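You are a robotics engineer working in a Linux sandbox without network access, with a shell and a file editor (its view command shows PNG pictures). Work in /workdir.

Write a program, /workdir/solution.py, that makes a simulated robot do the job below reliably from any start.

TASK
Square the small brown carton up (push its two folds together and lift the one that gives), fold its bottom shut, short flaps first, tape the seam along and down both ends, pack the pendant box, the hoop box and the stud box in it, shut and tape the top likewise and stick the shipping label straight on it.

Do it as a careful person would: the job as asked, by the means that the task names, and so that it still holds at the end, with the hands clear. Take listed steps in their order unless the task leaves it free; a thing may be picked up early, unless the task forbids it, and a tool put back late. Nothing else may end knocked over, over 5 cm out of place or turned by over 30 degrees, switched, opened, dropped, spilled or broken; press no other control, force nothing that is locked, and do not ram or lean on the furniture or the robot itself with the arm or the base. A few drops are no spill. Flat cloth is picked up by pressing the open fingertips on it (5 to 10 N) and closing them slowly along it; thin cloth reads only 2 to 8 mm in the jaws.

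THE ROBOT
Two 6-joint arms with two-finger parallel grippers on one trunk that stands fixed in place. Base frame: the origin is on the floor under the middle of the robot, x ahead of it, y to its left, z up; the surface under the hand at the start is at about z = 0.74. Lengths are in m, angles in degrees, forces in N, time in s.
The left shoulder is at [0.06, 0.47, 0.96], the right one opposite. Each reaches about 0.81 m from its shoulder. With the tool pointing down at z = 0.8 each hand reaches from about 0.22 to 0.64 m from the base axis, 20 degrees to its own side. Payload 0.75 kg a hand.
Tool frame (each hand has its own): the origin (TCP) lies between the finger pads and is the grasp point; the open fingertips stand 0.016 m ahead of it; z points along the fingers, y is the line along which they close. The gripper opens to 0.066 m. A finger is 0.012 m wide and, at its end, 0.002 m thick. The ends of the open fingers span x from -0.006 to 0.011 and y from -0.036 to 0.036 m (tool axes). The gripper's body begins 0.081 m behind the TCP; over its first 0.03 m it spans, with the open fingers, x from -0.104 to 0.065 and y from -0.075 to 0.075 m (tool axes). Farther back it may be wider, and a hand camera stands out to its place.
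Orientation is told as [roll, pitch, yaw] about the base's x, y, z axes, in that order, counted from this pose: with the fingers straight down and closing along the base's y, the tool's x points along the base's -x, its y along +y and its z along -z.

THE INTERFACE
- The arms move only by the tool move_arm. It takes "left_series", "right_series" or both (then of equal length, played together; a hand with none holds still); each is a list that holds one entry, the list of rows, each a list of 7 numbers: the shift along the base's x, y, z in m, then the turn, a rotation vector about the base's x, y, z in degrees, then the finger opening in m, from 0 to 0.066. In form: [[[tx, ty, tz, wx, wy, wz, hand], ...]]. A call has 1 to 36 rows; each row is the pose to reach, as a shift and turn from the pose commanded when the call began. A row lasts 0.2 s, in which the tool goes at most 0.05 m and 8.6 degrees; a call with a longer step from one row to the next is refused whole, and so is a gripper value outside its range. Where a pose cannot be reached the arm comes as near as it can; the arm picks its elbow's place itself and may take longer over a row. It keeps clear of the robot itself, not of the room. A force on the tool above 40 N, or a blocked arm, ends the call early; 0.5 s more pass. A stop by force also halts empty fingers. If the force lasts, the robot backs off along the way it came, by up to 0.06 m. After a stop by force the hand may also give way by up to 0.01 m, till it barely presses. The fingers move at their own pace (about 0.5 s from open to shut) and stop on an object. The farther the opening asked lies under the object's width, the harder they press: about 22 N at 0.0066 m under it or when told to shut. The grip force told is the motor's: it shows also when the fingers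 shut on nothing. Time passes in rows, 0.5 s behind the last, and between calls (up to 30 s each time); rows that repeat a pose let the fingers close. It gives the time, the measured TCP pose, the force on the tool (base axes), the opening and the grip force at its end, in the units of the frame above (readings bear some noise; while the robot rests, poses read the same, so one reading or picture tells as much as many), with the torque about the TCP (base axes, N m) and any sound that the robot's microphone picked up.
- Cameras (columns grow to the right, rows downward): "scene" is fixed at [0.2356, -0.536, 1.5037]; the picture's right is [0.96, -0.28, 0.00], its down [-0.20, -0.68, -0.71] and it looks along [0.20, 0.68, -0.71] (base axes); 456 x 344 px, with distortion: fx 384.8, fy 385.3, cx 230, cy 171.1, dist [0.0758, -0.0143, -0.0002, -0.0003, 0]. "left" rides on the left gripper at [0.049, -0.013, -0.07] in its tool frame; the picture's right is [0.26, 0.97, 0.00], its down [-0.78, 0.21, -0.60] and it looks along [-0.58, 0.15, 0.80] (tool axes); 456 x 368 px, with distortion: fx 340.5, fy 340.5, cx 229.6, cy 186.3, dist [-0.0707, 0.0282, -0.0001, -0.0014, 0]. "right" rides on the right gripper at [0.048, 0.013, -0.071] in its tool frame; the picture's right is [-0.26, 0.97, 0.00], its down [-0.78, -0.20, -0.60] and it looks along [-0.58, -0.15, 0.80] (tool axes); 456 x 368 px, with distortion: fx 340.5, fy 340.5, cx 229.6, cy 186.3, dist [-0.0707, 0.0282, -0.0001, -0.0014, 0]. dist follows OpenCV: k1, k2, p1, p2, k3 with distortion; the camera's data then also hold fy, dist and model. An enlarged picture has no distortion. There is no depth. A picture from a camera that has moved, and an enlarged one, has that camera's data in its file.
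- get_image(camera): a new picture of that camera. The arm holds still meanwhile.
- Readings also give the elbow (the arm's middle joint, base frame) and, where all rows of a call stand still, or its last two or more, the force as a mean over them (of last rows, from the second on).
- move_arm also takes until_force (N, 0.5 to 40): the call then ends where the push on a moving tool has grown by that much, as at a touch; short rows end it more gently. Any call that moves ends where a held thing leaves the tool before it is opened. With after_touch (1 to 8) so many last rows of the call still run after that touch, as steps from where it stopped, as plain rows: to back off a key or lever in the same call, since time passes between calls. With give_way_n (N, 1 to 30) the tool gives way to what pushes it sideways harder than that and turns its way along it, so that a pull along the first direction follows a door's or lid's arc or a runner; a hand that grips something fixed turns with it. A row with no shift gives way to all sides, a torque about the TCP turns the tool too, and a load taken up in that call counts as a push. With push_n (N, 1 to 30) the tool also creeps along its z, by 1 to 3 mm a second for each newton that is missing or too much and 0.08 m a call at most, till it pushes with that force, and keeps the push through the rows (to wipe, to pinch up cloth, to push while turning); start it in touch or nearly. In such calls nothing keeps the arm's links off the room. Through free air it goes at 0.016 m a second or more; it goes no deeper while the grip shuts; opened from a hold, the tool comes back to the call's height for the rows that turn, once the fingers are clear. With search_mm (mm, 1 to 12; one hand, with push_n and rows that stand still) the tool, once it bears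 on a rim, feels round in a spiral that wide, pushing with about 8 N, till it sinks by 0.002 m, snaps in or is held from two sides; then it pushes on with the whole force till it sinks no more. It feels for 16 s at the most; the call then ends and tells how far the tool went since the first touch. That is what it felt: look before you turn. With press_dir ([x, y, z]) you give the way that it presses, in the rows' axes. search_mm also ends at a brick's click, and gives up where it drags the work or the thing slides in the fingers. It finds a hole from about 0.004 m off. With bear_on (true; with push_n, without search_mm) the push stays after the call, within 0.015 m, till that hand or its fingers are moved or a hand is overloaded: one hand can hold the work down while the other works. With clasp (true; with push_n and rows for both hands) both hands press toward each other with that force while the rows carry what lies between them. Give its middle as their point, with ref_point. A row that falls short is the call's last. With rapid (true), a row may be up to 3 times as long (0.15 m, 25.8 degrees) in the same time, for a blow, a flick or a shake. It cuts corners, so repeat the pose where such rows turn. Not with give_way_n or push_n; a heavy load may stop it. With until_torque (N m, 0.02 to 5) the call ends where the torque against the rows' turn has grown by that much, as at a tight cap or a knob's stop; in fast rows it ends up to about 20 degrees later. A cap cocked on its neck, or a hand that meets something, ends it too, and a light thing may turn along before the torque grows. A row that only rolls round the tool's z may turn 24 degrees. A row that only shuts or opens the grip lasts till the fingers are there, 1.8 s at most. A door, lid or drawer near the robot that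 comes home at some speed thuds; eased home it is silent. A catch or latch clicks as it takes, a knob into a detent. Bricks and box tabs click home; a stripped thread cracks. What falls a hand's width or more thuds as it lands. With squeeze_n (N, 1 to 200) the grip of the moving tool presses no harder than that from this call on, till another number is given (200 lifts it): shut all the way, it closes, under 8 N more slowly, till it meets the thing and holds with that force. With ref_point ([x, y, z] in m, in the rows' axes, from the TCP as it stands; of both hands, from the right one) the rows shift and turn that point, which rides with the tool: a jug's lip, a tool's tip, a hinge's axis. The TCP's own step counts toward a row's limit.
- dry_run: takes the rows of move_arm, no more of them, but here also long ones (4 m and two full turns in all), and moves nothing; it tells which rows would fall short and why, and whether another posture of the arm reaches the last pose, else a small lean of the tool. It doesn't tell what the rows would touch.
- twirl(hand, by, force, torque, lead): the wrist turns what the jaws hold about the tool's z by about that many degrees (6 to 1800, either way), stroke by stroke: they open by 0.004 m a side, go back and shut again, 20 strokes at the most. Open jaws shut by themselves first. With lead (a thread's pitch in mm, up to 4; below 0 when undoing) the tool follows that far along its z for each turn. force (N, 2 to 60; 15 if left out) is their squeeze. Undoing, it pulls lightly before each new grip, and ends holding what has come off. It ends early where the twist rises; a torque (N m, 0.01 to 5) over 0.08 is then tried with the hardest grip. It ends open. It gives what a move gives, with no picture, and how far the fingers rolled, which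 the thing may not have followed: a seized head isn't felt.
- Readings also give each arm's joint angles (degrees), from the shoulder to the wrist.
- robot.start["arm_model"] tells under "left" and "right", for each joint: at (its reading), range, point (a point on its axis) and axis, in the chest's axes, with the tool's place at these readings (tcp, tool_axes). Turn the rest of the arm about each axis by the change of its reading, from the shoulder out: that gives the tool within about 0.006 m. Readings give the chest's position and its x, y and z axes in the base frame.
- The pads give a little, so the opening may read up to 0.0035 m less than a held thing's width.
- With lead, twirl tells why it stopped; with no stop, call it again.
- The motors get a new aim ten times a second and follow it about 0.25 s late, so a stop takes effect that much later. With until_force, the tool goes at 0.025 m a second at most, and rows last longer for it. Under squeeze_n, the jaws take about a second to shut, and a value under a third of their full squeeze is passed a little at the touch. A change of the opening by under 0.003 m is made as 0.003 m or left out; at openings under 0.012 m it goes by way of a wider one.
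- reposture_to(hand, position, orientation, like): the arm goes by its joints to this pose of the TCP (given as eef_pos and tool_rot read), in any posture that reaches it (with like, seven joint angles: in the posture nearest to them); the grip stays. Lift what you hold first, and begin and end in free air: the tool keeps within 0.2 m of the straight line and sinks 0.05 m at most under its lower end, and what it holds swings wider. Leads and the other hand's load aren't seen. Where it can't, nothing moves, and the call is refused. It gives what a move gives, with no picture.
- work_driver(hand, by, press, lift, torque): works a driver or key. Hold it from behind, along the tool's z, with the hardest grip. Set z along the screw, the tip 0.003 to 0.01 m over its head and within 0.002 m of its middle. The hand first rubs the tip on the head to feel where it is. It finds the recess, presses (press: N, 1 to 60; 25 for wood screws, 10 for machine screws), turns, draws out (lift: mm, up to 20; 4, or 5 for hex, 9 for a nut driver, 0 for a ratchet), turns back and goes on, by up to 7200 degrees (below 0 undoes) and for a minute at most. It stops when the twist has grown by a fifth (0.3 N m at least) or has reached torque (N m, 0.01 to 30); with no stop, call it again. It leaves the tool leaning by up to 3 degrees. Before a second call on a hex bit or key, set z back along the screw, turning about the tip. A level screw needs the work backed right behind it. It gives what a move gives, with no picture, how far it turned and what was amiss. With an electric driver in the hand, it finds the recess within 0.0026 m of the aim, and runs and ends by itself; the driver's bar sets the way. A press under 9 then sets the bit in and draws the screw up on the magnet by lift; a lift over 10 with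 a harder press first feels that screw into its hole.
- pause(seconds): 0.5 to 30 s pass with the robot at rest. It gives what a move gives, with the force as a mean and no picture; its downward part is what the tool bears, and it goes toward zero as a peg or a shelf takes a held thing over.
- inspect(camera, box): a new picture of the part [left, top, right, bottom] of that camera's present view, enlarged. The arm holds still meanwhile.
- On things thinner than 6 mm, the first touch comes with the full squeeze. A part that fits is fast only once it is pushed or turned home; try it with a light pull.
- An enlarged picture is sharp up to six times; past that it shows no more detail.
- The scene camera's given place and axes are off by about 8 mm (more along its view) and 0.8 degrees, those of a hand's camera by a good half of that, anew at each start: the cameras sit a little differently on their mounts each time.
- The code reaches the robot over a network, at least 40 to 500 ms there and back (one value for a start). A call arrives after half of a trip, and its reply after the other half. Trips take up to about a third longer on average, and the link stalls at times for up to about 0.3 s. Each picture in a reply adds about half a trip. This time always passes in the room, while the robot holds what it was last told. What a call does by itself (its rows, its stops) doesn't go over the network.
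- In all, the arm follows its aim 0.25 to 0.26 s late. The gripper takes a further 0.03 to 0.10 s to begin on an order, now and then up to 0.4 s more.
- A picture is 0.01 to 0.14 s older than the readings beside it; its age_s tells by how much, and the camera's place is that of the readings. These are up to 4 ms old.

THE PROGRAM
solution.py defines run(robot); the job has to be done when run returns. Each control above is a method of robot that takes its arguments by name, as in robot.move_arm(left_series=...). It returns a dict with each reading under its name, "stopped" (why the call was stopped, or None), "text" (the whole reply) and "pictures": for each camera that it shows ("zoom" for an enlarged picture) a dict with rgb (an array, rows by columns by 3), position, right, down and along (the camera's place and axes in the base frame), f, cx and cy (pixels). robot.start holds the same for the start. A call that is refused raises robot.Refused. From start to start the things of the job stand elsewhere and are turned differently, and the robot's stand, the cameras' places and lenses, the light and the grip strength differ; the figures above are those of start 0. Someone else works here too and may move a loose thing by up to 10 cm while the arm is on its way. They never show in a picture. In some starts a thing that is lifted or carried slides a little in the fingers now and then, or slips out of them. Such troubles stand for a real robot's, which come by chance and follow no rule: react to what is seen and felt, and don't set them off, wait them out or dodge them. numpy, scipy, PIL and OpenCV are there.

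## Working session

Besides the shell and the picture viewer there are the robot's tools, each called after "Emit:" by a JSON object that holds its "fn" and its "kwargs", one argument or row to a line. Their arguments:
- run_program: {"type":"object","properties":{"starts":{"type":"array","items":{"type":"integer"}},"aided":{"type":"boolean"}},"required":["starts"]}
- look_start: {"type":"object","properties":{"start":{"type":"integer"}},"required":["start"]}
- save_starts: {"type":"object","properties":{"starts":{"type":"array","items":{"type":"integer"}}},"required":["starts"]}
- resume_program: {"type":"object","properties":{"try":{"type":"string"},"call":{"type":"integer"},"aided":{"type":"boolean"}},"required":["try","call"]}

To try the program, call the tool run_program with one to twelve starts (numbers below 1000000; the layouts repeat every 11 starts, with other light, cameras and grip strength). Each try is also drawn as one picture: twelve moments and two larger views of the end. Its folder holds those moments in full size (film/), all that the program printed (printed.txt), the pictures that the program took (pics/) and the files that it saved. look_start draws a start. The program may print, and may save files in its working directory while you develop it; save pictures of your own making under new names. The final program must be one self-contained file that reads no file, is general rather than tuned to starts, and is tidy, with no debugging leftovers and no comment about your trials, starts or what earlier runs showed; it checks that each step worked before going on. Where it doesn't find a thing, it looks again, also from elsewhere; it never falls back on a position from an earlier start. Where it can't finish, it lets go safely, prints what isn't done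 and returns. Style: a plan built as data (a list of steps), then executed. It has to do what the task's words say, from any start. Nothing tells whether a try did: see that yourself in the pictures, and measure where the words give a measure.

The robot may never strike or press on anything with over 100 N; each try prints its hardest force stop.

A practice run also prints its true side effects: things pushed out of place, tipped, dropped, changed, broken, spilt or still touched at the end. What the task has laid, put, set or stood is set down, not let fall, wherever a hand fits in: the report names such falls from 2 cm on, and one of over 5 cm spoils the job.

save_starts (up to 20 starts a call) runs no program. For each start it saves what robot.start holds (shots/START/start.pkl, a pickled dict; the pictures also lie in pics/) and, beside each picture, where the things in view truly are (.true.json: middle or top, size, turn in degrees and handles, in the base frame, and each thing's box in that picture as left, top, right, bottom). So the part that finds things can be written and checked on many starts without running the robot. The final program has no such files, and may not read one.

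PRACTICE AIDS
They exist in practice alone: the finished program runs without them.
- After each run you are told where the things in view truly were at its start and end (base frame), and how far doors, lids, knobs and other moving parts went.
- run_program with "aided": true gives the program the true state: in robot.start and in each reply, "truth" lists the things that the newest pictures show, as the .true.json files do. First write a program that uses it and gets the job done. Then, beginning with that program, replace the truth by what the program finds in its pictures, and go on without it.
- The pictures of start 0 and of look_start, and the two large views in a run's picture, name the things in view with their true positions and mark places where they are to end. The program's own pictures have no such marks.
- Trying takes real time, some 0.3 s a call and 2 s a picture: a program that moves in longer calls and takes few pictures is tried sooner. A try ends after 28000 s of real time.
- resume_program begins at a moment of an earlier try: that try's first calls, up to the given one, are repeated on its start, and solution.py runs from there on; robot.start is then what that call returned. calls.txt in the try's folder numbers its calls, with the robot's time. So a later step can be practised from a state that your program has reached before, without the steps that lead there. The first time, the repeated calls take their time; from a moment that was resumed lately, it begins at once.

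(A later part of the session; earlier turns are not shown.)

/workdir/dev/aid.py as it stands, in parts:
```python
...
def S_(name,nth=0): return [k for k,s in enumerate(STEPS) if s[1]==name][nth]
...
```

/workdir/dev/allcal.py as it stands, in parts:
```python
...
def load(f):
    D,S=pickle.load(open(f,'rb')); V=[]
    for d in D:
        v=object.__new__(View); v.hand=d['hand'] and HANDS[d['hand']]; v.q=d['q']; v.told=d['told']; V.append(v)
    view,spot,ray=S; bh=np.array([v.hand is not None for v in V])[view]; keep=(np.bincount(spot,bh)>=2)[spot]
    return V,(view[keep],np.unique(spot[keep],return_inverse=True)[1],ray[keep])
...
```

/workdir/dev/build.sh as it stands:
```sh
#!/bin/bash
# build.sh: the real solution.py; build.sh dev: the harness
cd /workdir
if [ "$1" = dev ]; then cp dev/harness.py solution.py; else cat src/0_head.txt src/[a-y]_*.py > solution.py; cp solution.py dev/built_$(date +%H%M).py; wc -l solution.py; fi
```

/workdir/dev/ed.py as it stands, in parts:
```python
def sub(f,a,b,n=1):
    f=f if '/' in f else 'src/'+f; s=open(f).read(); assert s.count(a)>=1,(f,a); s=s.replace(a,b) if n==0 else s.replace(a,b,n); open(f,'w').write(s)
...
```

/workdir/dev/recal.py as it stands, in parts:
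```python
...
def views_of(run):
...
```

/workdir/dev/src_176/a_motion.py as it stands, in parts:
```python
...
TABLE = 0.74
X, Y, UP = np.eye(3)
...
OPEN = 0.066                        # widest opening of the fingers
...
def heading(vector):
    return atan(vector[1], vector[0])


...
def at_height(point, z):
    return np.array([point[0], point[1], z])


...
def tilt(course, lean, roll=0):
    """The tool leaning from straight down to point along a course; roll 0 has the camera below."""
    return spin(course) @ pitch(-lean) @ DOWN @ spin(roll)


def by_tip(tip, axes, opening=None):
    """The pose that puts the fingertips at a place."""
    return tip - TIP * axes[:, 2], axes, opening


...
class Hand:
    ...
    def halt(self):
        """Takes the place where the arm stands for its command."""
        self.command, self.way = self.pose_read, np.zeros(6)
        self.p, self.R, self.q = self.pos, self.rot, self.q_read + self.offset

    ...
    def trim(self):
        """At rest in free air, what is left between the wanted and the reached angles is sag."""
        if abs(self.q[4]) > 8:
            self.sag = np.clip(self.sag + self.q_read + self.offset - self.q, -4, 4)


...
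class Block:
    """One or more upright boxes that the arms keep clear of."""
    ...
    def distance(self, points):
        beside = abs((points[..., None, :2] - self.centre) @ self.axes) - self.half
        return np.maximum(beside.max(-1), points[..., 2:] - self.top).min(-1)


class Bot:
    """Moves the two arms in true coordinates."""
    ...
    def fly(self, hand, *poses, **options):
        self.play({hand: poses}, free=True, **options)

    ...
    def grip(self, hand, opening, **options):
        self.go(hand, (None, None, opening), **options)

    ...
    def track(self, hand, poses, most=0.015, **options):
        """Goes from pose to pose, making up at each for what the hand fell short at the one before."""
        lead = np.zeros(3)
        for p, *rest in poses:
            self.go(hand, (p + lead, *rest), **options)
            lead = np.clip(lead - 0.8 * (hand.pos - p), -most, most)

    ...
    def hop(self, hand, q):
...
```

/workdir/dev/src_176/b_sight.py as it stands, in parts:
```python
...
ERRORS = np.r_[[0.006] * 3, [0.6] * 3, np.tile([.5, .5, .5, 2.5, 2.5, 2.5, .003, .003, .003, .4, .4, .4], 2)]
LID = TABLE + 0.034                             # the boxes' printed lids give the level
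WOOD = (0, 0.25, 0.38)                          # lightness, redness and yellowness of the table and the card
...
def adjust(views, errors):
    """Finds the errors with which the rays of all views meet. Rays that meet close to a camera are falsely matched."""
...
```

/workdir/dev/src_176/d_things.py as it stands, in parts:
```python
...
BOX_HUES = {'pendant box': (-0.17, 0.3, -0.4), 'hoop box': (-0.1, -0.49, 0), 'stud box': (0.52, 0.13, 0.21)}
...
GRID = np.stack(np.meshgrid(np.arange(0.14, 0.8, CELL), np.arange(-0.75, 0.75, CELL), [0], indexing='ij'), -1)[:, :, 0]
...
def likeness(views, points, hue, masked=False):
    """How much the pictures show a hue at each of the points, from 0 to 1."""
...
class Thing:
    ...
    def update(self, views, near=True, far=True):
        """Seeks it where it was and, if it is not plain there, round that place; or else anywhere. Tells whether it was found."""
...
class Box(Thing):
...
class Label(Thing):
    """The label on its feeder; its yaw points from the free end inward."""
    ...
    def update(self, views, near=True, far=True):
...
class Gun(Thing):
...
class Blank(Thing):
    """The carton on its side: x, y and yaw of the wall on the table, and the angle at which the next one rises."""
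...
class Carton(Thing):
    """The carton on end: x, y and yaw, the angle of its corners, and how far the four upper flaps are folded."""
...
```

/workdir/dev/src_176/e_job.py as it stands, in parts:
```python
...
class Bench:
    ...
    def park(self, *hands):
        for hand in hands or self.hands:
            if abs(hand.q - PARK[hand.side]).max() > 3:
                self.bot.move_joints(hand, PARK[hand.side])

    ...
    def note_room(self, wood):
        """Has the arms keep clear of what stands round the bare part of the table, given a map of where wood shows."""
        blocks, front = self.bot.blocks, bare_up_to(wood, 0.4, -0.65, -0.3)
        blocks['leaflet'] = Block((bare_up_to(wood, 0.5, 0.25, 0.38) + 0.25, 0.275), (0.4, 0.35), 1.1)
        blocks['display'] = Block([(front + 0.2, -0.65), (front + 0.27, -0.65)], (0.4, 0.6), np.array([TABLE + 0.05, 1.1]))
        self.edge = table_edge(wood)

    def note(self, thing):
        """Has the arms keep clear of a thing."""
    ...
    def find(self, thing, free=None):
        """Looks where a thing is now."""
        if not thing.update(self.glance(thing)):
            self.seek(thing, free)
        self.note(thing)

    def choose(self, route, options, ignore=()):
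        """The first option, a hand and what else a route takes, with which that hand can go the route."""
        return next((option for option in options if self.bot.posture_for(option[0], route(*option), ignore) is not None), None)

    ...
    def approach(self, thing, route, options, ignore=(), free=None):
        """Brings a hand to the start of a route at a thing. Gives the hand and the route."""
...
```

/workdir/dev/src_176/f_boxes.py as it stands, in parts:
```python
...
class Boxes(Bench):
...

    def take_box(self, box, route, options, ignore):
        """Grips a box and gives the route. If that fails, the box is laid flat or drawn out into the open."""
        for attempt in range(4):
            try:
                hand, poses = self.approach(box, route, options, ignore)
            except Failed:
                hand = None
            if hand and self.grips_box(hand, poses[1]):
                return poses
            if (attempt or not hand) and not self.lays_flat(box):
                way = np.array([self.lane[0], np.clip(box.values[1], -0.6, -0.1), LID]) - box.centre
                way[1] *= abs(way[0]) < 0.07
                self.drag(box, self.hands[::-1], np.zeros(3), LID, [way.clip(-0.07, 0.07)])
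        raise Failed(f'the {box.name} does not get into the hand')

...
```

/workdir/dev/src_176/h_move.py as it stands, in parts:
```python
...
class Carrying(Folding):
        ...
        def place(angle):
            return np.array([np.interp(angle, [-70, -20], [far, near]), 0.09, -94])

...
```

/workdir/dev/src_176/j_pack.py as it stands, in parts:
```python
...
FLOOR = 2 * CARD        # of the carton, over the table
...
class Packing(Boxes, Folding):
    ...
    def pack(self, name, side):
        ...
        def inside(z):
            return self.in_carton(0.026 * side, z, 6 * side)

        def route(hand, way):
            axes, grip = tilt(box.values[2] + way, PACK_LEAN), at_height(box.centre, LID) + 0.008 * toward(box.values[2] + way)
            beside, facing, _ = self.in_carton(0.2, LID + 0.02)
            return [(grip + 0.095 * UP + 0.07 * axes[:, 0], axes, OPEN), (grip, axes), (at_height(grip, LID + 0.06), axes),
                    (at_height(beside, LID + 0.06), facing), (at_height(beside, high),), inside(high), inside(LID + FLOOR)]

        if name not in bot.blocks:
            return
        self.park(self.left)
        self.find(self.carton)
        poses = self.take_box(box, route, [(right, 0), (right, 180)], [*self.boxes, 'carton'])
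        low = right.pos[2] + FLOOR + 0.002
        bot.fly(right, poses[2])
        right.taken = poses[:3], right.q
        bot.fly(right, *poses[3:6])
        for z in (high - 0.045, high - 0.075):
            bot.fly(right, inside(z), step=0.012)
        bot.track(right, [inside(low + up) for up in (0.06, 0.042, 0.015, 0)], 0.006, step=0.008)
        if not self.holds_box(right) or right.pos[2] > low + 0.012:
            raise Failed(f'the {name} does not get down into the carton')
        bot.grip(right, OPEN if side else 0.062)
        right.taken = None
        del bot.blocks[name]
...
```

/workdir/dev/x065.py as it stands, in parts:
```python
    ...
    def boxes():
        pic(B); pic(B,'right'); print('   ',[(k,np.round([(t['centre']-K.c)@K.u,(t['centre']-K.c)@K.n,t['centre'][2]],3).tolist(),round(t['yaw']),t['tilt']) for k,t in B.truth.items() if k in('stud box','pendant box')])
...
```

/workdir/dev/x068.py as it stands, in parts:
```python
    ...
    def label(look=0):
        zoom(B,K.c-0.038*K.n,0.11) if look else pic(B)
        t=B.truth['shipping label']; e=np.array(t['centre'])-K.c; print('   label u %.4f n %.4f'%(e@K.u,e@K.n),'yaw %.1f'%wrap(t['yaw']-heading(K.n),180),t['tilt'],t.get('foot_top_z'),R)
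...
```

```bash
cd /workdir && cat dev/recal.py dev/harness.py && sed -n 115,131p src/a_motion.py && sed -n 218,258p src/a_motion.py && sed -n '/^class Eyes/,$p' src/b_sight.py | head -60 && grep -n "def place_for_packing" -A22 src/*.py && grep -n "def calibrate" -A12 src/*.py | tail -14; grep -n "offset" src/*.py
```

```text
"""recal.py: redoes the survey's calibration from a run's saved pictures"""
import sys,json,pickle,glob,time
import numpy as np
np.set_printoptions(precision=2,suppress=True,linewidth=220)
for f in sorted(glob.glob('/workdir/src/[a-y]_*.py')): exec(compile(open(f).read(),f,'exec'))
from PIL import Image
from scipy.optimize import least_squares
def mkhand(side):
    h=object.__new__(Hand); h.side=side; h.sign=1 if side=='left' else -1; h.shoulder=SH*[1,h.sign,1]; return h
class H0: pass
def find_shoulder():
    s=pickle.load(open(glob.glob('/workdir/shots/*/start.pkl')[0],'rb')); return np.add(s['arm_model']['left']['point'][1],s['chest position'])
SH=find_shoulder(); HANDS={s:mkhand(s) for s in('left','right')}; MOUNT={}
for f in sorted(glob.glob('/workdir/runs/174_start1088/find_*.pkl')):
    for v in pickle.load(open(f,'rb'))['views']:
        if v['hand'] and v['hand'] not in MOUNT:
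            p,R=HANDS[v['hand']].fk(v['q']); MOUNT[v['hand']]=R.T@(v['told'][0]-p),R.T@v['told'][1]
def views_of(run):
    fs=sorted(glob.glob(f'/workdir/runs/{run}/pics/*.json')); fs=[f for f in fs if int(f.split('/')[-1].split('_')[0])>1]; out=[]; n={'left':0,'right':0}
    for f in fs:
        p=json.load(open(f)); cam=f[:-5].split('_')[-1]
        if n['right']==10: break
        p['rgb']=np.array(Image.open(f[:-4]+'png').convert('RGB')); v=View(p)
        if cam in n:
            h=v.hand=HANDS[cam]; m=MOUNT[cam]
            def res(q): P,R=h.fk(q); return np.r_[(P+R@m[0]-v.told[0])*1000,turn_of(R@m[1]@v.told[1].T)*5]
            r=least_squares(res,LOOKS[n[cam]]); v.q=r.x; n[cam]+=1; v.fitcost=r.cost
        out.append(v.place(np.zeros(len(ERRORS))))
    return out
def show(e): return f"{e[:3]*1000} {e[3:6]} | {e[6:12]} | {e[18:24]}"
if __name__=='__main__':
    for run in sys.argv[1:]:
        V=views_of(run); t=time.time(); e,P,c=adjust(V,np.zeros(len(ERRORS))); print(run,show(e),len(P),c,'%.0fs'%(time.time()-t))
import sys; sys.path.insert(0,'/workdir/dev')
exec(open('/workdir/dev/aid.py').read())
exec(open('/workdir/dev/x.py').read())
class Hand:
    """One arm. p, R, w and q are what is wanted of it, pos and rot where it truly is."""

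    def __init__(self, bot, side):
        self.bot, self.side = bot, side
        self.sign = 1 if side == 'left' else -1
        model = bot.last['arm_model'][side]
        self.shoulder = np.add(model['point'][1], bot.last['chest position'])
        self.limits = np.array(model['range'])[JOINTS] + [2, -2]
        self.offset = np.zeros(6)       # true joint angles less their readings
        self.sag = np.zeros(6)          # readings less the command, at rest
        self.way = np.zeros(6)          # the sense in which each joint last turned
        self.load = NOTHING             # balls that fill what the hand holds
        self.taken = None               # the poses by which it took up a box or the gun, and its joint angles at the last
        self.w = float(np.clip(self.width, 0, OPEN))
        self.halt()

        return np.concatenate([hand, arm[:, :-1]], 1), np.r_[held[:, 3], [0.035] * 6]

    def halt(self):
        """Takes the place where the arm stands for its command."""
        self.command, self.way = self.pose_read, np.zeros(6)
        self.p, self.R, self.q = self.pos, self.rot, self.q_read + self.offset

    def aim(self, q, way):
        return q - self.offset + LAG * way - self.sag

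    def trim(self):
        """At rest in free air, what is left between the wanted and the reached angles is sag."""
        if abs(self.q[4]) > 8:
            self.sag = np.clip(self.sag + self.q_read + self.offset - self.q, -4, 4)


def densify(start, poses, step, swing):
    """Fills in rows between poses for one or both hands; None keeps the value before."""
    now, rows = list(start), []
    for k in range(max(map(len, poses))):
        goals = [[a if b is None else b for a, b in itertools.zip_longest(c, track[min(k, len(track) - 1)])]
                 for c, track in zip(now, poses)]
        turns = [turn_of(g[1] @ c[1].T) for c, g in zip(now, goals)]
        n = max(max(norm(g[0] - c[0]) / step, norm(t) / swing) for c, g, t in zip(now, goals, turns))
        n = max(1, int(np.ceil(n - 1e-6)))
        for f in np.arange(1, n + 1) / n:
            rows.append([(c[0] + (g[0] - c[0]) * f, turn(t * f) @ c[1], c[2] + (g[2] - c[2]) * f)
                         for c, g, t in zip(now, goals, turns)])
        now = goals
    return list(zip(*rows))


class Block:
    """One or more upright boxes that the arms keep clear of."""

    def __init__(self, centre, size, top, yaw=0):
        self.centre, self.half, self.top, self.axes = np.atleast_2d(centre)[:, :2], np.array(size) / 2, top, spin(yaw)[:2, :2]

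    def distance(self, points):
        beside = abs((points[..., None, :2] - self.centre) @ self.axes) - self.half
        return np.maximum(beside.max(-1), points[..., 2:] - self.top).min(-1)
class Eyes:
    """Takes pictures and knows the errors of the cameras and joints."""

    def __init__(self, bot):
        self.bot, self.errors = bot, np.zeros(len(ERRORS))
        self.whole = self.look()

    def look(self, hand=None):
        camera = hand.side if hand else 'scene'
        return View(self.bot.call('get_image', camera=camera)['pictures'][camera], hand).place(self.errors)

    def zoom(self, point, radius):
        """An enlarged scene picture of what lies round a point, or None if that is out of its sight."""
        middle = self.whole.project(point)
        half = radius * self.whole.focal[0] / norm(point - self.whole.eye) * np.array([1.15, 0.87])
        if not self.whole.shows(middle, -0.3 * half[1]):
            return None
        middle = np.clip(middle, half, self.whole.size - half)
        box = [int(edge) for edge in (*np.maximum(middle - half, 0), *(middle + half))]
        return View(self.bot.call('inspect', camera='scene', box=box)['pictures']['zoom']).place(self.errors)

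    def calibrate(self, views):
        self.errors = adjust(views, self.errors)
        self.whole.place(self.errors)
        for hand, offset in zip(self.bot.hands, (self.errors[6:12], self.errors[18:24])):
            hand.q, hand.offset = hand.q + offset - hand.offset, offset
            hand.p, hand.R = hand.fk(hand.q)
src/h_move.py:122:    def place_for_packing(self):
src/h_move.py-123-        self.keep_at(np.array([np.clip(self.label.tip[0] - 0.11, self.edge + 0.07, 0.37), -0.02, -90]), [0.02, 0.02, 7])
src/b_sight.py:206:    def calibrate(self, views):
src/b_sight.py-207-        self.errors = adjust(views, self.errors)
src/b_sight.py-208-        self.whole.place(self.errors)
src/b_sight.py-209-        for hand, offset in zip(self.bot.hands, (self.errors[6:12], self.errors[18:24])):
src/b_sight.py-210-            hand.q, hand.offset = hand.q + offset - hand.offset, offset
src/b_sight.py-211-            hand.p, hand.R = hand.fk(hand.q)
src/a_motion.py:124:        self.offset = np.zeros(6)       # true joint angles less their readings
src/a_motion.py:153:        return self.pose_read[0] + self.fk(self.q_read + self.offset)[0] - self.fk(self.q_read)[0]
src/a_motion.py:157:        return self.fk(self.q_read + self.offset)[1]
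src/a_motion.py:223:        self.p, self.R, self.q = self.pos, self.rot, self.q_read + self.offset
src/a_motion.py:226:        return q - self.offset + LAG * way - self.sag
src/a_motion.py:231:            self.sag = np.clip(self.sag + self.q_read + self.offset - self.q, -4, 4)
src/b_sight.py:209:        for hand, offset in zip(self.bot.hands, (self.errors[6:12], self.errors[18:24])):
src/b_sight.py:210:            hand.q, hand.offset = hand.q + offset - hand.offset, offset
src/c_fit.py:27:    """The outward normals of the sides and the two ends, and their offsets."""
src/c_fit.py:39:        normals, offsets = faces(solid)
src/c_fit.py:41:        meet = (offsets - 0.0002 - normals @ eye) / rate
src/c_fit.py:53:            normals, offsets = faces(solid)
src/c_fit.py:54:            facing = (normals @ eye > offsets)[:-2]
src/c_fit.py:95:    offsets = np.maximum(reach / size, 1.5)[:, None] * steps
src/c_fit.py:96:    probes = (pixels[:, None] + offsets[..., None] * across[:, None]).astype(np.float32)
src/c_fit.py:102:    return edges, pixels, across, offsets[best] * size, plain[best]
src/e_job.py:118:            middles, radii = hand.balls(hand.q_read + hand.offset)
src/h_move.py:22:    def at_end(self, hand, stop, gap=HALF_LONG + CARD, offset=0.0, up=0.0, opening=OPEN):
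src/h_move.py:24:        tip = middle + axes @ [-hand.sign * gap, 0.014, offset] + up * UP
src/h_move.py:27:    def clasp(self, thing, route, offset=0.0, opening=0.012):
src/h_move.py:31:            at = self.at_end(hand, stop, gap, offset, up, OPEN if hand is self.left else opening)
```

```bash
cd /workdir && python3 - <<'EOF'
exec(open('dev/ed.py').read())
sub('src/f_boxes.py','''    def take_box(self, box, route, options, ignore):
        """Grips a box and gives the route. If that fails, the box is laid flat or drawn out into the open."""
''','''    def rakes_off(self, box):
        """If a box is seen to lie on another one, rakes it off, with the fingertips just above the lids."""
        def route(hand, lean, way):
            axes, over = tilt(way, lean), at_height(box.centre + under[0].centre, 2 * (LID + 0.008)) / 2
            start, end = over - 0.085 * X, over + 0.055 * X
            return [by_tip(start + 0.08 * UP, axes, 0.025), by_tip(start, axes), by_tip(end, axes),
                    by_tip(end - 0.02 * X + 0.08 * UP, axes)]

        spots = box.centre + np.array(list(itertools.product((-0.037, 0, 0.037), (-0.02, 0, 0.02), [-0.02]))) @ box.axes.T
        under = [other for name, other in self.boxes.items()
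                 if other is not box and name in self.bot.blocks and self.bot.blocks[name].distance(spots).min() < 0]
        options = list(itertools.product(self.hands[::-1], (0, -12, 12), (0, 180)))
        if not under or self.choose(route, options, self.boxes) is None:
            return False
        hand, (_, start, end, away) = self.approach(box, route, options, self.boxes)
        self.bot.fly(hand, (start[0] + 0.012 * UP,), step=0.015)
        self.bot.track(hand, np.linspace([start[0]], [end[0]], 6), 0.008, step=0.008)
        self.bot.fly(hand, away)
        box.values = box.values + [0.06, 0, 0]
        self.find(box)
        self.park(hand)
        return True

    def take_box(self, box, route, options, ignore):
        """Grips a box and gives the route. If that fails, the box is laid flat or drawn out into the open."""
''')
sub('src/f_boxes.py','''                hand = None
            if hand and self.grips_box''','''                hand = None
            if attempt % 2 == 0 and self.rakes_off(box):
                continue
            if hand and self.grips_box''')
EOF
cat > /tmp/state.py <<'EOF'
exec(open('/workdir/dev/recal.py').read().split("if __name__")[0])
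V=views_of('177_start1102'); e=adjust(V,np.zeros(len(ERRORS)))
for v in V: v.place(e)
class B: pass
J=object.__new__(Job); J.bot=B(); J.bot.blocks={}
J.boxes={n:Box(n) for n in BOX_HUES}; J.label,J.gun,J.blank,J.carton=Label('label'),Gun('tape gun'),Blank('carton'),Carton('carton')
J.note_room(likeness(V,GRID+TABLE*UP,WOOD,True))
for t in (J.label,J.gun): print(t.update(V,near=False),t.values); J.note(t)
J.bot.blocks['wall']=Block((0.5,J.gun.values[1]+0.335),(1,0.4),1.6)
J.lane=np.array([max(J.edge+0.075,0.315),-0.3]); print(J.edge,J.lane,J.bot.blocks['display'].centre,J.label.tip)
pickle.dump(dict(e=e,edge=J.edge,lane=J.lane,label=J.label.values,gun=J.gun.values,blocks={k:b.__dict__ for k,b in J.bot.blocks.items()}),open('/workdir/dev/state1102.pkl','wb'))
EOF
python3 /tmp/state.py; sed -n '/^class Carton/,/def shape/p' src/d_things.py; sed -n '/^class Thing/,/def shape/p' src/d_things.py | head -40; grep -n "def keep_at" -A22 src/h_move.py; grep -n "def turn_over" -A30 src/h_move.py
```

```text
True [ 0.62 -0.08 -0.5 ]
True [ 0.53  0.52 10.91]
0.29500000000000015 [ 0.37 -0.3 ] [[ 0.81 -0.65]
 [ 0.88 -0.65]] [ 0.57 -0.08  0.81]
class Carton(Thing):
    """The carton on end: x, y and yaw, the angle of its corners, and how far the four upper flaps are folded."""
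    radius, stray, enough, sure, spread = 0.17, 0.048, 0.28, 0.45, [0.01, 0.01, 5, 4, 6, 6, 6, 6]
    legs = True     # the lower flaps are still open, and it stands on them
    bent = False    # the folding of the upper flaps has begun
    taped = 0       # the length of the upper seam that is taped, from its right end on

    @property
    def middle(self):
        return at_height(self.values, TABLE + LONG_RIM + (FLAP if self.legs else CARD / 2))

    @property
    def level(self):
        return self.middle[2] + SHORT_RIM

    @property
    def folds(self):
        return self.values[4:]

    def shape(self, values):
class Thing:
    """Something to be found in pictures. Its values begin with x, y and yaw."""
    level, hue, patch = TABLE, None, None   # the height, hue and half size of a plain part round its origin
    radius, stray, masked, enough, sure = 0.09, 0.024, True, 0.4, 0.6
    spread, turns = [0.01, 0.01, 5], np.arange(0, 180, 6.0)

    def __init__(self, name):
        self.name, self.values = name, np.zeros(len(self.spread))

    @property
    def centre(self):
        return at_height(self.values, self.level)

    @property
    def axes(self):
        return spin(self.values[2])

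    def facing(self, views, point):
        """The views that show a point best."""
        views = [view for view in views if view.shows(view.project(point), 15)]
        return sorted(views, key=lambda view: norm(view.project(point) - np.divide(view.size, 2)))[:6]

    def score(self, views, values):
        score = agreement(views, self.shape(values), self.masked)
        if self.hue is not None:
            spots = np.array(list(itertools.product(*np.outer(self.patch, np.linspace(-1, 1, 7)), [0])))
            points = at_height(values, self.level) + spots @ spin(values[2]).T
            score *= min(1, 3.5 * likeness(views, points, self.hue, self.masked).mean())
        return score

    def best(self, views, values, reach, turns, step, count=2):
        views = self.facing(views, at_height(values, self.level))
        fits = [fit(views, self.shape, guess, self.spread, self.masked)
                for guess in sweep(views, self.shape, values, reach, turns, step, self.masked, count if views else 0)]
        return max([(self.score(views, found), found) for found in fits], key=lambda pair: pair[0], default=(0, values))

    def anywhere(self, views, within=2.0):
        alike = likeness(views, GRID + self.level * UP, self.hue) * (norm(GRID - at_height(self.values, 0)) < within)
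        return [self.best(views, place, 0.024, self.turns, 0.004) for place in peaks(alike, 4)]

101:    def keep_at(self, place, leeway):
102-        for slack in (1, 1, 1.5, 2):
103-            if np.all(abs(self.carton.values[:3] - place) < slack * np.array(leeway)):
104-                return
105-            self.shove(place)
106-        raise Failed('the carton does not get into place')
107-
108-    def place_for_folding(self):
109-        self.see_folds(FOLD_STATES if self.carton.bent else FOLD_STATES[:1])
110-        self.keep_at(self.work_place(), [0.02, 0.018, 6])
111-
112-    def true_up(self):
113-        """Folding skews the carton a little. Lifted by its ends, it comes square again before the tape fixes its shape."""
114-        self.shove(self.taping_place())
115-        self.check_folds()
116-
117-    def place_for_taping(self):
118-        if self.carton.folds[2:].min() > 60:
119-            self.see_folds([FOLD_STATES[-1], (90, 90, 90, 90)])
120-        self.keep_at(self.taping_place(), [0.016, 0.009, 4.5])
121-
122-    def place_for_packing(self):
123-        self.keep_at(np.array([np.clip(self.label.tip[0] - 0.11, self.edge + 0.07, 0.37), -0.02, -90]), [0.02, 0.02, 7])
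77:    def turn_over(self):
78-        """Turns the carton onto its taped bottom. Its open flaps swing away from the robot, short of the label."""
79-        carton, (near, far) = self.carton, np.minimum(self.label.tip[0] - np.array([0.155, 0.11]), 0.37)
80-
81-        def place(angle):
82-            return np.array([np.interp(angle, [-70, -20], [far, near]), 0.09, -94])
83-
84-        self.clasp(carton, lambda: carried([rolled(carton.values, 90),
85-                                            *[rolled(place(angle), angle) for angle in range(90, -91, -10)]]))
86-        carton.legs, carton.bent, carton.taped, carton.values = False, False, 0, np.r_[place(-90), 90, 0, 0, 0, 0]
87-        self.find(carton)
88-
89-    def shove(self, place):
90-        """Carries the carton elsewhere while it stands on its flaps, and slides it there once it stands on its bottom."""
91-        carton = self.carton
92-
93-        def route():
94-            stops = [rolled(values, 90 if carton.legs else -90) for values in (carton.values, place)]
95-            return carried(stops) if carton.legs else [*stops, stops[-1]]
96-
97-        self.clasp(carton, route, opening=0.012 if carton.legs else OPEN)
98-        carton.values = np.r_[place, carton.values[3:]]
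99-        self.find(carton)
100-
101-    def keep_at(self, place, leeway):
102-        for slack in (1, 1, 1.5, 2):
103-            if np.all(abs(self.carton.values[:3] - place) < slack * np.array(leeway)):
104-                return
105-            self.shove(place)
106-        raise Failed('the carton does not get into place')
107-
```

```bash
cd /workdir && python3 - <<'EOF'
exec(open('dev/ed.py').read())
sub('src/f_boxes.py','at_height(box.centre + under[0].centre, 2 * (LID + 0.008)) / 2','at_height((box.centre + under[0].centre) / 2, LID + 0.008)')
EOF
cat > dev/x.py <<'EOF'
def restore(job,f):
    d=pickle.load(open('/workdir/dev/state1102.pkl','rb')); job.eyes.errors=e=d['e']; job.eyes.whole.place(e)
    for h,o in zip(job.hands,(e[6:12],e[18:24])): h.offset=o; h.w=OPEN; h.halt()
    job.edge,job.lane=d['edge'],d['lane']; job.label.values=d['label']; job.gun.values=d['gun']
    for k,v in d['blocks'].items(): b=object.__new__(Block); b.__dict__.update(v); job.bot.blocks[k]=b
    for n,y in (('pendant box',-0.6),('stud box',-0.49),('hoop box',-0.38)): job.boxes[n].values=np.r_[job.lane[0],y,90]; job.note(job.boxes[n])
    K=job.carton; K.legs=False; K.values=np.r_[0.365,-0.02,-90,90,0,0,0,0]; job.note(K)
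    for h in job.hands: job.bot.hop(h,h.q-[0,2,0,0,0,0]); h.trim()
    job.park(); job.find(K)
    return S_('place_for_packing')
UNTIL=S_('pack',1); Dev.attempts=2
_ro=Boxes.rakes_off
def ro(s,box):
    r=_ro(s,box); print('  rakes_off',box.name,r,[(n,np.round(t['centre'],3),t['tilt']) for n,t in Dev.truth.items() if n in s.boxes]); return r
Boxes.rakes_off=ro
_pl2=Bot.play
def pl2(s,tracks,*a,**o):
    r=_pl2(s,tracks,*a,**o)
    if 'rakes_off' in {f.name for f in traceback.extract_stack()}: print('     ',Dev.n,*tracks)
    return r
Bot.play=pl2
EOF
dev/build.sh dev
```

```text
(no output)
```

Emit:
{"fn": "resume_program", "kwargs": {
  "try": "177_start1102",
  "call": 523,
  "aided": true
}}

```text
start 1102: the program ran to its end; ended at 1178 s after 136 calls; force stops 0; side effects: none; picture: runs/178_start1102/film.png
truly, at the start (base frame, m): pendant box middle [0.477, -0.169, 0.757], turned 6.0 degrees; small brown carton inside top [0.413, 0.228, 0.819], turned -64.0 degrees; hoop box middle [0.354, 0.016, 0.757], turned -90.0 degrees; stud box middle [0.539, -0.058, 0.757], turned -76.0 degrees; shipping label middle [0.619, -0.081, 0.815], turned -91.0 degrees; small brown carton left wall middle [0.438, 0.268, 0.748], turned to 2.0 degrees (shut 90.0, open 0.0); small brown carton left bottom flap middle [0.366, 0.233, 0.748], turned to 0.0 degrees (shut 90.0, open 0.0); small brown carton front bottom flap middle [0.373, 0.209, 0.742], turned to -0.0 degrees (shut 90.0, open 0.0); small brown carton left top flap middle [0.51, 0.303, 0.748], turned to 0.0 degrees (shut 90.0, open 0.0); small brown carton front top flap middle [0.524, 0.282, 0.742], turned to -0.0 degrees (shut 90.0, open 0.0); small brown carton back wall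 middle [0.514, 0.11, 0.751], turned to 178.0 degrees (shut 90.0, open 0.0); small brown carton back bottom flap middle [0.438, 0.074, 0.751], turned to 0.0 degrees (shut 90.0, open 0.0); small brown carton back top flap middle [0.589, 0.147, 0.751], turned to 0.0 degrees (shut 90.0, open 0.0); small brown carton right bottom flap middle [0.453, 0.053, 0.744], turned to -0.0 degrees (shut 90.0, open 0.0); red tape gun middle [0.504, 0.504, 0.769], turned 10.0 degrees; label feeder middle [0.657, -0.082, 0.777], turned -91.0 degrees
truly, at the end (base frame, m): small brown carton middle [0.444, -0.023, 0.787], turned -91.0 degrees; pendant box middle [0.379, -0.557, 0.779], turned -78.0 degrees; shipping label middle [0.619, -0.081, 0.815], turned -91.0 degrees; red tape gun middle [0.502, 0.498, 0.769], turned 19.0 degrees; small brown carton left top flap middle [0.369, 0.08, 0.867], turned to 0.0 degrees (shut 90.0, open 0.0)
truly, parts that move: small brown carton left wall turns from 90 (shut) to 0 (open) degrees: 2 at the start, 2 to 135 on the way, 89.5 at the end; small brown carton left bottom flap turns from 90 (shut) to 0 (open) degrees: 0 at the start, 0 to 96.2 on the way, 89.7 at the end; small brown carton front bottom flap turns from 90 (shut) to 0 (open) degrees: -0 at the start, -0.3 to 90.3 on the way, 90 at the end; small brown carton left top flap turns from 90 (shut) to 0 (open) degrees: 0 at the start, 0 to 0 on the way, 0 at the end; small brown carton front top flap turns from 90 (shut) to 0 (open) degrees: -0 at the start, -1.3 to 3.5 on the way, 0.2 at the end; small brown carton back wall turns from 90 (shut) to 0 (open) degrees: 178 at the start, 45 to 178 on the way, 90.5 at the end; small brown carton back bottom flap turns from 90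 (shut) to 0 (open) degrees: 0 at the start, -0.7 to 90.3 on the way, 90 at the end; small brown carton back top flap turns from 90 (shut) to 0 (open) degrees: 0 at the start, -1.7 to 2.8 on the way, 0.7 at the end
<string>:37: UserWarning: Optimal rotation is not uniquely or poorly defined for the given sets of vectors.
RETRY 85 ('pack', 'pendant box', 1) Failed('the pendant box is not to be seen') j:43 f:93 e:220 e:207 e:193 e:170
STOP 135 ('pack', 'pendant box', 1) Failed('the pendant box is not to be seen') j:43 f:86 f:70 e:207 e:193 e:170
```

```bash
cd /workdir && cp dev/solution_176.py solution.py && d=$(ls -td runs/*/ | head -1) && echo $d && cut -c1-260 $d/log.txt | head -80
```

```text
runs/178_start1102/
resumed 134_start1021/mark_22_ 22.02
  f1 carton s q0.62 [ 0.369 -0.017] [-91, 91, 1, 0, 0, 2] err [0, -79, 0, 1, 0, 0, 0, 0] 0s
== 24 ('place_for_packing',) done: call 5 t 959 rss 125
  f2 carton s q0.60 [ 0.368 -0.017] [-91, 91, 2, -1, 1, 1] err [-1, -79, 0, 1, 0, 0, 0, 0] 0s
  f3 pendan r q0.01 NOT FOUND [ 0.37 -0.6 ] [90] err [-9, -43, -12] 1s
  f4 pendan r q0.43 NOT FOUND [ 0.37 -0.6 ] [90] err [-9, -43, -12] 1s
  f5 pendan rr q0.34 NOT FOUND [ 0.37 -0.6 ] [90] err [-9, -43, -12] 2s
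  f6 pendan rrr q0.31 NOT FOUND [ 0.37 -0.6 ] [90] err [-9, -43, -12] 3s
  rakes_off pendant box False [('pendant box', array([ 0.379, -0.557,  0.779]), 33), ('hoop box', array([ 0.366, -0.384,  0.757]), 0), ('stud box', array([ 0.361, -0.487,  0.757]), 0)]
  f8 pendan rrr q0.29 NOT FOUND [ 0.37 -0.6 ] [90] err [-9, -43, -12] 3s
  f9 pendan rrr q0.30 NOT FOUND [ 0.37 -0.6 ] [90] err [-9, -43, -12] 3s
  f10 pendan r q0.44 NOT FOUND [ 0.37 -0.6 ] [90] err [-9, -43, -12] 1s
  f11 pendan r q0.44 NOT FOUND [ 0.37 -0.6 ] [90] err [-9, -43, -12] 1s
  f12 pendan rr q0.37 NOT FOUND [ 0.37 -0.6 ] [90] err [-9, -43, -12] 2s
  f13 pendan rrr q0.31 NOT FOUND [ 0.37 -0.6 ] [90] err [-9, -43, -12] 3s
RETRY 85 ('pack', 'pendant box', 1) Failed('the pendant box is not to be seen') j:43 f:93 e:220 e:207 e:193 e:170
  c [ 0.367 -0.022  0.787] yaw -91 phi 90 
== 24 ('place_for_packing',) done: call 91 t 1103 rss 186
  f15 carton s q0.62 [ 0.367 -0.017] [-91, 91, 1, 0, 1, 1] err [-1, -80, 0, 1, 0, 0, 0, 0] 0s
  f16 pendan r q0.55 [ 0.395 -0.516] [95] err [16, 41, -7] 1s
  f17 pendan r q0.60 [ 0.389 -0.506] [93] err [10, 51, -9] 1s
      99 r [ 0.391 -0.562  0.843] lag [-1  1  0] F [ 4 -3 -3] w 0.0251
  f18 pendan r q0.38 NOT FOUND [ 0.389 -0.506] [93] err [10, 51, -9] 1s
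      104 r [ 0.179 -0.613  1.007] lag [-1  0  2] F [-1  4 -4] w 0.0660
  f19 pendan r q0.25 NOT FOUND [ 0.389 -0.506] [93] err [10, 51, -9] 1s
  f20 pendan rr q0.27 NOT FOUND [ 0.389 -0.506] [93] err [10, 51, -9] 2s
  f21 pendan rrr q0.34 NOT FOUND [ 0.389 -0.506] [93] err [10, 51, -9] 3s
STOP 135 ('pack', 'pendant box', 1) Failed('the pendant box is not to be seen') j:43 f:86 f:70 e:207 e:193 e:170
  c [ 0.367 -0.022  0.787] yaw -91 phi 90 
```

```bash
cd /workdir && cmp solution.py dev/solution_176.py && cp dev/src_176/f_boxes.py src/f_boxes.py && diff -r src dev/src_176; echo 'UNTIL=99' > dev/x.py; for f in $(ls -d runs/1[4-7]*_start*/log.txt); do s=$(echo $f | sed 's/.*start\([0-9]*\).*/\1/'); grep -h "^edge" $f | sed "s/^/$((s % 11)) /"; done | sort -n | awk '{c[$1]++; if (c[$1]<=3) print}'; cat dev/fake.py | head -70
```

```text
0 edge 0.250 tip [ 0.495 -0.068] leaflet 0.68 display 0.56
1 edge 0.205 tip [ 0.494 -0.115] leaflet 0.62 display 0.51
1 edge 0.205 tip [ 0.494 -0.115] leaflet 0.62 display 0.51
1 edge 0.205 tip [ 0.496 -0.115] leaflet 0.62 display 0.51
2 edge 0.295 tip [ 0.572 -0.076] leaflet 0.76 display 0.61
2 edge 0.295 tip [ 0.573 -0.075] leaflet 0.76 display 0.61
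2 edge 0.295 tip [ 0.573 -0.077] leaflet 0.76 display 0.61
3 edge 0.245 tip [ 0.561 -0.035] leaflet 0.70 display 0.55
4 edge 0.195 tip [0.546 0.059] leaflet 0.60 display 0.50
4 edge 0.195 tip [0.546 0.061] leaflet 0.60 display 0.49
4 edge 0.200 tip [0.547 0.059] leaflet 0.60 display 0.50
5 edge 0.160 tip [ 0.465 -0.053] leaflet 0.60 display 0.45
5 edge 0.160 tip [ 0.465 -0.053] leaflet 0.60 display 0.45
6 edge 0.240 tip [ 0.571 -0.079] leaflet 0.72 display 0.54
6 edge 0.240 tip [ 0.572 -0.078] leaflet 0.72 display 0.54
7 edge 0.200 tip [ 0.519 -0.061] leaflet 0.66 display 0.50
7 edge 0.200 tip [ 0.52  -0.061] leaflet 0.66 display 0.50
7 edge 0.205 tip [ 0.521 -0.058] leaflet 0.66 display 0.50
8 edge 0.195 tip [0.532 0.036] leaflet 0.71 display 0.40
8 edge 0.195 tip [0.533 0.036] leaflet 0.72 display 0.50
9 edge 0.240 tip [0.6   0.088] leaflet 0.68 display 0.55
9 edge 0.240 tip [0.6   0.088] leaflet 0.68 display 0.55
9 edge 0.240 tip [0.601 0.088] leaflet 0.68 display 0.40
10 edge 0.160 tip [ 0.525 -0.002] leaflet 0.59 display 0.46
10 edge 0.160 tip [ 0.526 -0.002] leaflet 0.59 display 0.46
10 edge 0.165 tip [ 0.525 -0.002] leaflet 0.59 display 0.46
"""runs the plan against an ideal robot and a world that does as expected, to catch slips and reach errors: fake.py starts... [-u until]"""
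import sys,pickle,os,json,glob,copy
FAKE=True
exec(open('/workdir/dev/aid.py').read())
os.makedirs('/tmp/fk',exist_ok=True); os.chdir('/tmp/fk')
EDGES=[.245,.2,.29,.23,.2,.18,.265,.2,.2,.225,.165]
GUNS={0:(.48,.52),1:(.40,.50),2:(.46,.48),3:(.52,.53),4:(.40,.60),5:(.35,.49),6:(.44,.5),7:(.42,.5),8:(.41,.58),9:(.42,.57),10:(.35,.5)}
class Fake:
    class Refused(Exception): pass
    def __init__(s,k):
        s.start=pickle.load(open(f'/workdir/shots/{k}/start.pkl','rb')); s.B=Bot(s); s.S=dict(s.start); s.rows=0; s.calls=0; s.pics=0; s.T={}; s.k=k; s.low={}
        for f in sorted(glob.glob(f'/workdir/shots/{k}/pics/*.true.json')+glob.glob(f'/workdir/dev/truth{k}.json')):
            for t in json.load(open(f))['things']: s.T[t['name'].replace('small brown ','')]=t
        s.q={h.side:h.q_read for h in s.B.hands}; s.w={'left':.066,'right':.066}
        s.cmd={h.side:h.fk(s.q[h.side]) for h in s.B.hands}; s.start=s.reply()
    def reply(s,**k):
        r=dict(s.S,stopped=None,text='',**k)
        for h in s.B.hands:
            p,A=h.fk(s.q[h.side]); r[h.side+'_eef_pos']=list(p); r[h.side+'_tool_rot']=list(Rotation.from_matrix(A@DOWN).as_euler('xyz',True))
            r[h.side+'_joint angles']=list(np.insert(s.q[h.side],2,0)); r[h.side+'_gripper_width']=s.w[h.side]
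        return r
    def check(s):
        J=Dev.job; f=[x for x in traceback.extract_stack() if '/src/' in x.filename and '/a_' not in x.filename]; where=f'{f[-1].name}:{f[-1].lineno}' if f else ''
        O=[h.balls(s.q[h.side]) for h in J.hands]
        for h,(o,r) in zip(J.hands,O):
            for n,b in J.bot.blocks.items():
                if n in('things','back','carton'): continue
                d=(b.distance(o[0])-r)[4:].min()
                if d<0.004: k=(where,h.side[0],n); s.low[k]=min(s.low.get(k,1),d)
        D=norm(O[0][0][0][:,None]-O[1][0][0])-O[0][1][:,None]-O[1][1]; D[-6:]-=.025; D[:,-6:]-=.025; d=D.min()
        if d<0.005: k=(where,'arms %d-%d'%np.unravel_index(D.argmin(),D.shape)); s.low[k]=min(s.low.get(k,1),d)
    def move_arm(s,**a):
        s.calls+=1; H=[h for h in s.B.hands if h.side+'_series' in a]; n=len(a[H[0].side+'_series'][0]); assert n<=36; c0=dict(s.cmd)
        for i in range(n):
            for h in H:
                r=a[h.side+'_series'][0][i]; p0,A0=c0[h.side]; pose=p0+r[:3],turn(r[3:6])@A0; qs=h.postures(*pose)
                if qs:
                    q=min(qs,key=lambda q:abs(q-s.q[h.side]).max())
                    if abs(q-s.q[h.side]).max()>30: print('   ! jump',h.side,s.q[h.side].round(),q.round())
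                    s.q[h.side]=q
                else: print('   ! no ik',h.side,pose[0])
                s.cmd[h.side]=pose; s.w[h.side]=max(r[6],0.022*(len(h.load)>0))
            s.check()
        s.rows+=n; return s.reply()
    def reposture_to(s,hand,position,orientation,like):
        s.calls+=1; h=s.B.hands[hand=='right']
        for q in np.linspace(s.q[hand],np.delete(like,2),5)[1:]: s.q[hand]=q; s.check()
        s.cmd[hand]=h.fk(s.q[hand]); return s.reply()
    def pause(s,seconds): return s.reply()
    def get_image(s,camera): s.pics+=1; return {'text':'','pictures':{camera:s.S['pictures'][camera]}}
    def inspect(s,camera,box): r=s.get_image(camera); r['pictures']={'zoom':r['pictures'][camera]}; return r
def update(th,views,near=True,far=True):
    th.quality=1; T=F.T
    if near: return True
    if isinstance(th,Box): th.values=np.r_[T[th.name]['centre'][:2],T[th.name]['yaw']]
    if isinstance(th,Label): t=T['shipping label']; th.values=np.r_[t['centre'][:2],t['yaw']+90]
    if isinstance(th,Gun): t=T.get('red tape gun') or dict(centre=(*GUNS[F.k],0),yaw=10); th.values=np.r_[(t['centre']+spin(t['yaw'])@[.0335,.01,0])[:2],t['yaw']]
    if isinstance(th,Blank): t=T['carton inside']; th.values=np.r_[(t['top']+0.04*toward(t['yaw']+90))[:2],t['yaw'],2]
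    return True
Thing.update=update; Eyes.calibrate=lambda s,v:None; likeness=lambda *a:0; table_edge=lambda w:EDGES[F.k]; bare_up_to=lambda w,n,*a:{0.5:0.59 if F.k==10 else .62,0.4:max(.44,EDGES[F.k]+.24)}[n]
_ro=Job.roller; Job.roller=lambda s:np.r_[_ro(s)[:2],RADIUS]
Bot.touch=lambda s,h,d,x:s.shift(h,0.012*d) or True; Job.feel=lambda s,h,d,z:s.bot.shift(h,0.03*d); Job.holds_box=lambda s,h:True
exec(open('/workdir/dev/fakes.py').read())
def mark(job,k):
    if F.low: print('  ',STEPS[k][1],{' '.join(a):round(1000*v) for a,v in F.low.items()})
    F.low={}
exec(open('/workdir/dev/x.py').read())
for k in sys.argv[1:]:
    t=time.time(); print('--',k,end=' '); F=Fake(int(k)); run(F); print('   calls',F.calls,'rows',F.rows,'pics',F.pics,'%.0fs'%(time.time()-t))
```

```bash
cd /workdir && python3 - <<'EOF'
exec(open('dev/ed.py').read())
sub('src/j_pack.py','''        def route(hand, way):
''','''        def route(hand, detour, way):
''')
sub('src/j_pack.py','''            return [(grip + 0.095 * UP + 0.07 * axes[:, 0], axes, OPEN), (grip, axes), (at_height(grip, LID + 0.06), axes),
                    (at_height(beside, LID + 0.06), facing), (at_height(beside, high),), inside(high), inside(LID + FLOOR)]
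''','''            x, z = self.lane[0] + 0.085, LID + 0.06
            bypass = [(np.array([x, grip[1], z]), axes), (np.array([x, self.lane[1], z]), facing)] if detour else []
            return [(grip + 0.095 * UP + 0.07 * axes[:, 0], axes, OPEN), (grip, axes), (at_height(grip, z), axes), *bypass,
                    (at_height(beside, z), facing), (at_height(beside, high),), inside(high), inside(LID + FLOOR)]
''')
sub('src/j_pack.py','''        poses = self.take_box(box, route, [(right, 0), (right, 180)], [*self.boxes, 'carton'])
''','''        # It is carried round the other boxes, so that it cannot land on them if it slips.
        in_way = any(other.name in bot.blocks and other.values[1] > box.values[1] for other in self.boxes.values())
        options = list(itertools.product([right], (in_way, False), (0, 180)))
        poses = self.take_box(box, route, options, [*self.boxes, 'carton'])
''')
sub('src/j_pack.py','bot.fly(right, *poses[3:6])','bot.fly(right, *poses[3:-1])')
EOF
cat > dev/x.py <<'EOF'
UNTIL=S_('pack',2)
_tb=Boxes.take_box
def tb(s,box,route,options,ignore):
    p=_tb(s,box,route,options,ignore)
    if len(options)==4: print('   pack',box.name,box.values[:2],'wanted',options[0][1],'poses',len(p),'way %.0f'%heading(p[1][1][:,2]))
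    return p
Boxes.take_box=tb
EOF
nproc; (for k in 0 1 2 3 4 5 6 7 8 9 10; do echo $k; done | OMP_NUM_THREADS=1 OPENBLAS_NUM_THREADS=1 xargs -P $(nproc) -I{} sh -c 'timeout 200 python3 dev/fake.py {} > /tmp/fk_{}.txt 2>&1'); for k in 0 1 2 3 4 5 6 7 8 9 10; do echo "-- $k"; grep -h "pack\|STOP\|END\|Error\|jump\|no ik" /tmp/fk_$k.txt | cut -c1-200; done; echo 'UNTIL=99' > dev/x.py
```

```text
2
-- 0
   pack pendant box [ 0.32 -0.6 ] wanted True poses 9 way 90
   pack hoop box [ 0.32 -0.38] wanted False poses 7 way 90
   pack stud box [ 0.32 -0.49] wanted False poses 7 way 90
END t 0
-- 1
   place_for_packing {'both:35 l tape gun': 1}
   pack pendant box [ 0.315 -0.38 ] wanted False poses 7 way 90
   pack hoop box [ 0.315 -0.49 ] wanted False poses 7 way 90
   pack stud box [ 0.315 -0.6  ] wanted False poses 7 way 90
END t 0
-- 2
   pack pendant box [ 0.365 -0.6  ] wanted True poses 9 way 90
   pack hoop box [ 0.365 -0.38 ] wanted False poses 7 way 90
   pack stud box [ 0.365 -0.49 ] wanted False poses 7 way 90
END t 0
-- 3
   pack pendant box [ 0.315 -0.6  ] wanted True poses 9 way 90
   pack hoop box [ 0.315 -0.49 ] wanted True poses 9 way 90
   pack stud box [ 0.315 -0.38 ] wanted False poses 7 way 90
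END t 0
-- 4
   pack pendant box [ 0.315 -0.38 ] wanted False poses 7 way 90
   pack hoop box [ 0.315 -0.49 ] wanted False poses 7 way 90
   pack stud box [ 0.315 -0.6  ] wanted False poses 7 way 90
END t 0
-- 5
   place_for_packing {'both:35 l tape gun': 2}
   pack pendant box [ 0.315 -0.6  ] wanted True poses 9 way 90
   pack hoop box [ 0.315 -0.49 ] wanted True poses 9 way 90
   pack stud box [ 0.315 -0.38 ] wanted False poses 7 way 90
END t 0
-- 6
   place_for_packing {'both:35 l tape gun': 1}
   pack pendant box [ 0.34 -0.49] wanted True poses 9 way 90
   pack hoop box [ 0.34 -0.38] wanted False poses 7 way 90
   pack stud box [ 0.34 -0.6 ] wanted False poses 7 way 90
END t 0
-- 7
   place_for_packing {'both:35 l tape gun': 1}
   pack pendant box [ 0.315 -0.49 ] wanted True poses 9 way 90
   pack hoop box [ 0.315 -0.38 ] wanted False poses 7 way 90
   pack stud box [ 0.315 -0.6  ] wanted False poses 7 way 90
END t 0
-- 8
   pack pendant box [ 0.315 -0.49 ] wanted True poses 9 way 90
   pack hoop box [ 0.315 -0.6  ] wanted True poses 9 way 90
   pack stud box [ 0.315 -0.38 ] wanted False poses 7 way 90
END t 0
-- 9
   pack pendant box [ 0.315 -0.49 ] wanted True poses 9 way 90
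   pack hoop box [ 0.315 -0.6  ] wanted True poses 9 way 90
   pack stud box [ 0.315 -0.38 ] wanted False poses 7 way 90
END t 0
-- 10
   place_for_packing {'both:35 l tape gun': 1}
   pack pendant box [ 0.315 -0.38 ] wanted False poses 7 way 90
   pack hoop box [ 0.315 -0.6  ] wanted True poses 9 way 90
   pack stud box [ 0.315 -0.49 ] wanted False poses 7 way 90
END t 0
```

```bash
cd /workdir && dev/build.sh && cp solution.py dev/solution_179.py && rm -rf dev/src_179 && cp -r src dev/src_179 && diff dev/solution_176.py solution.py; python3 -c "import ast;ast.parse(open('solution.py').read())"; awk 'length>131' solution.py | wc -l
```

```text
2437 solution.py
2203c2203
<         def route(hand, way):
---
>         def route(hand, detour, way):
2206,2207c2206,2209
<             return [(grip + 0.095 * UP + 0.07 * axes[:, 0], axes, OPEN), (grip, axes), (at_height(grip, LID + 0.06), axes),
<                     (at_height(beside, LID + 0.06), facing), (at_height(beside, high),), inside(high), inside(LID + FLOOR)]
---
>             x, z = self.lane[0] + 0.085, LID + 0.06
>             bypass = [(np.array([x, grip[1], z]), axes), (np.array([x, self.lane[1], z]), facing)] if detour else []
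>             return [(grip + 0.095 * UP + 0.07 * axes[:, 0], axes, OPEN), (grip, axes), (at_height(grip, z), axes), *bypass,
>                     (at_height(beside, z), facing), (at_height(beside, high),), inside(high), inside(LID + FLOOR)]
2213c2215,2218
<         poses = self.take_box(box, route, [(right, 0), (right, 180)], [*self.boxes, 'carton'])
---
>         # It is carried round the other boxes, so that it cannot land on them if it slips.
>         in_way = any(other.name in bot.blocks and other.values[1] > box.values[1] for other in self.boxes.values())
>         options = list(itertools.product([right], (in_way, False), (0, 180)))
>         poses = self.take_box(box, route, options, [*self.boxes, 'carton'])
2217c2222
<         bot.fly(right, *poses[3:6])
---
>         bot.fly(right, *poses[3:-1])
0
```

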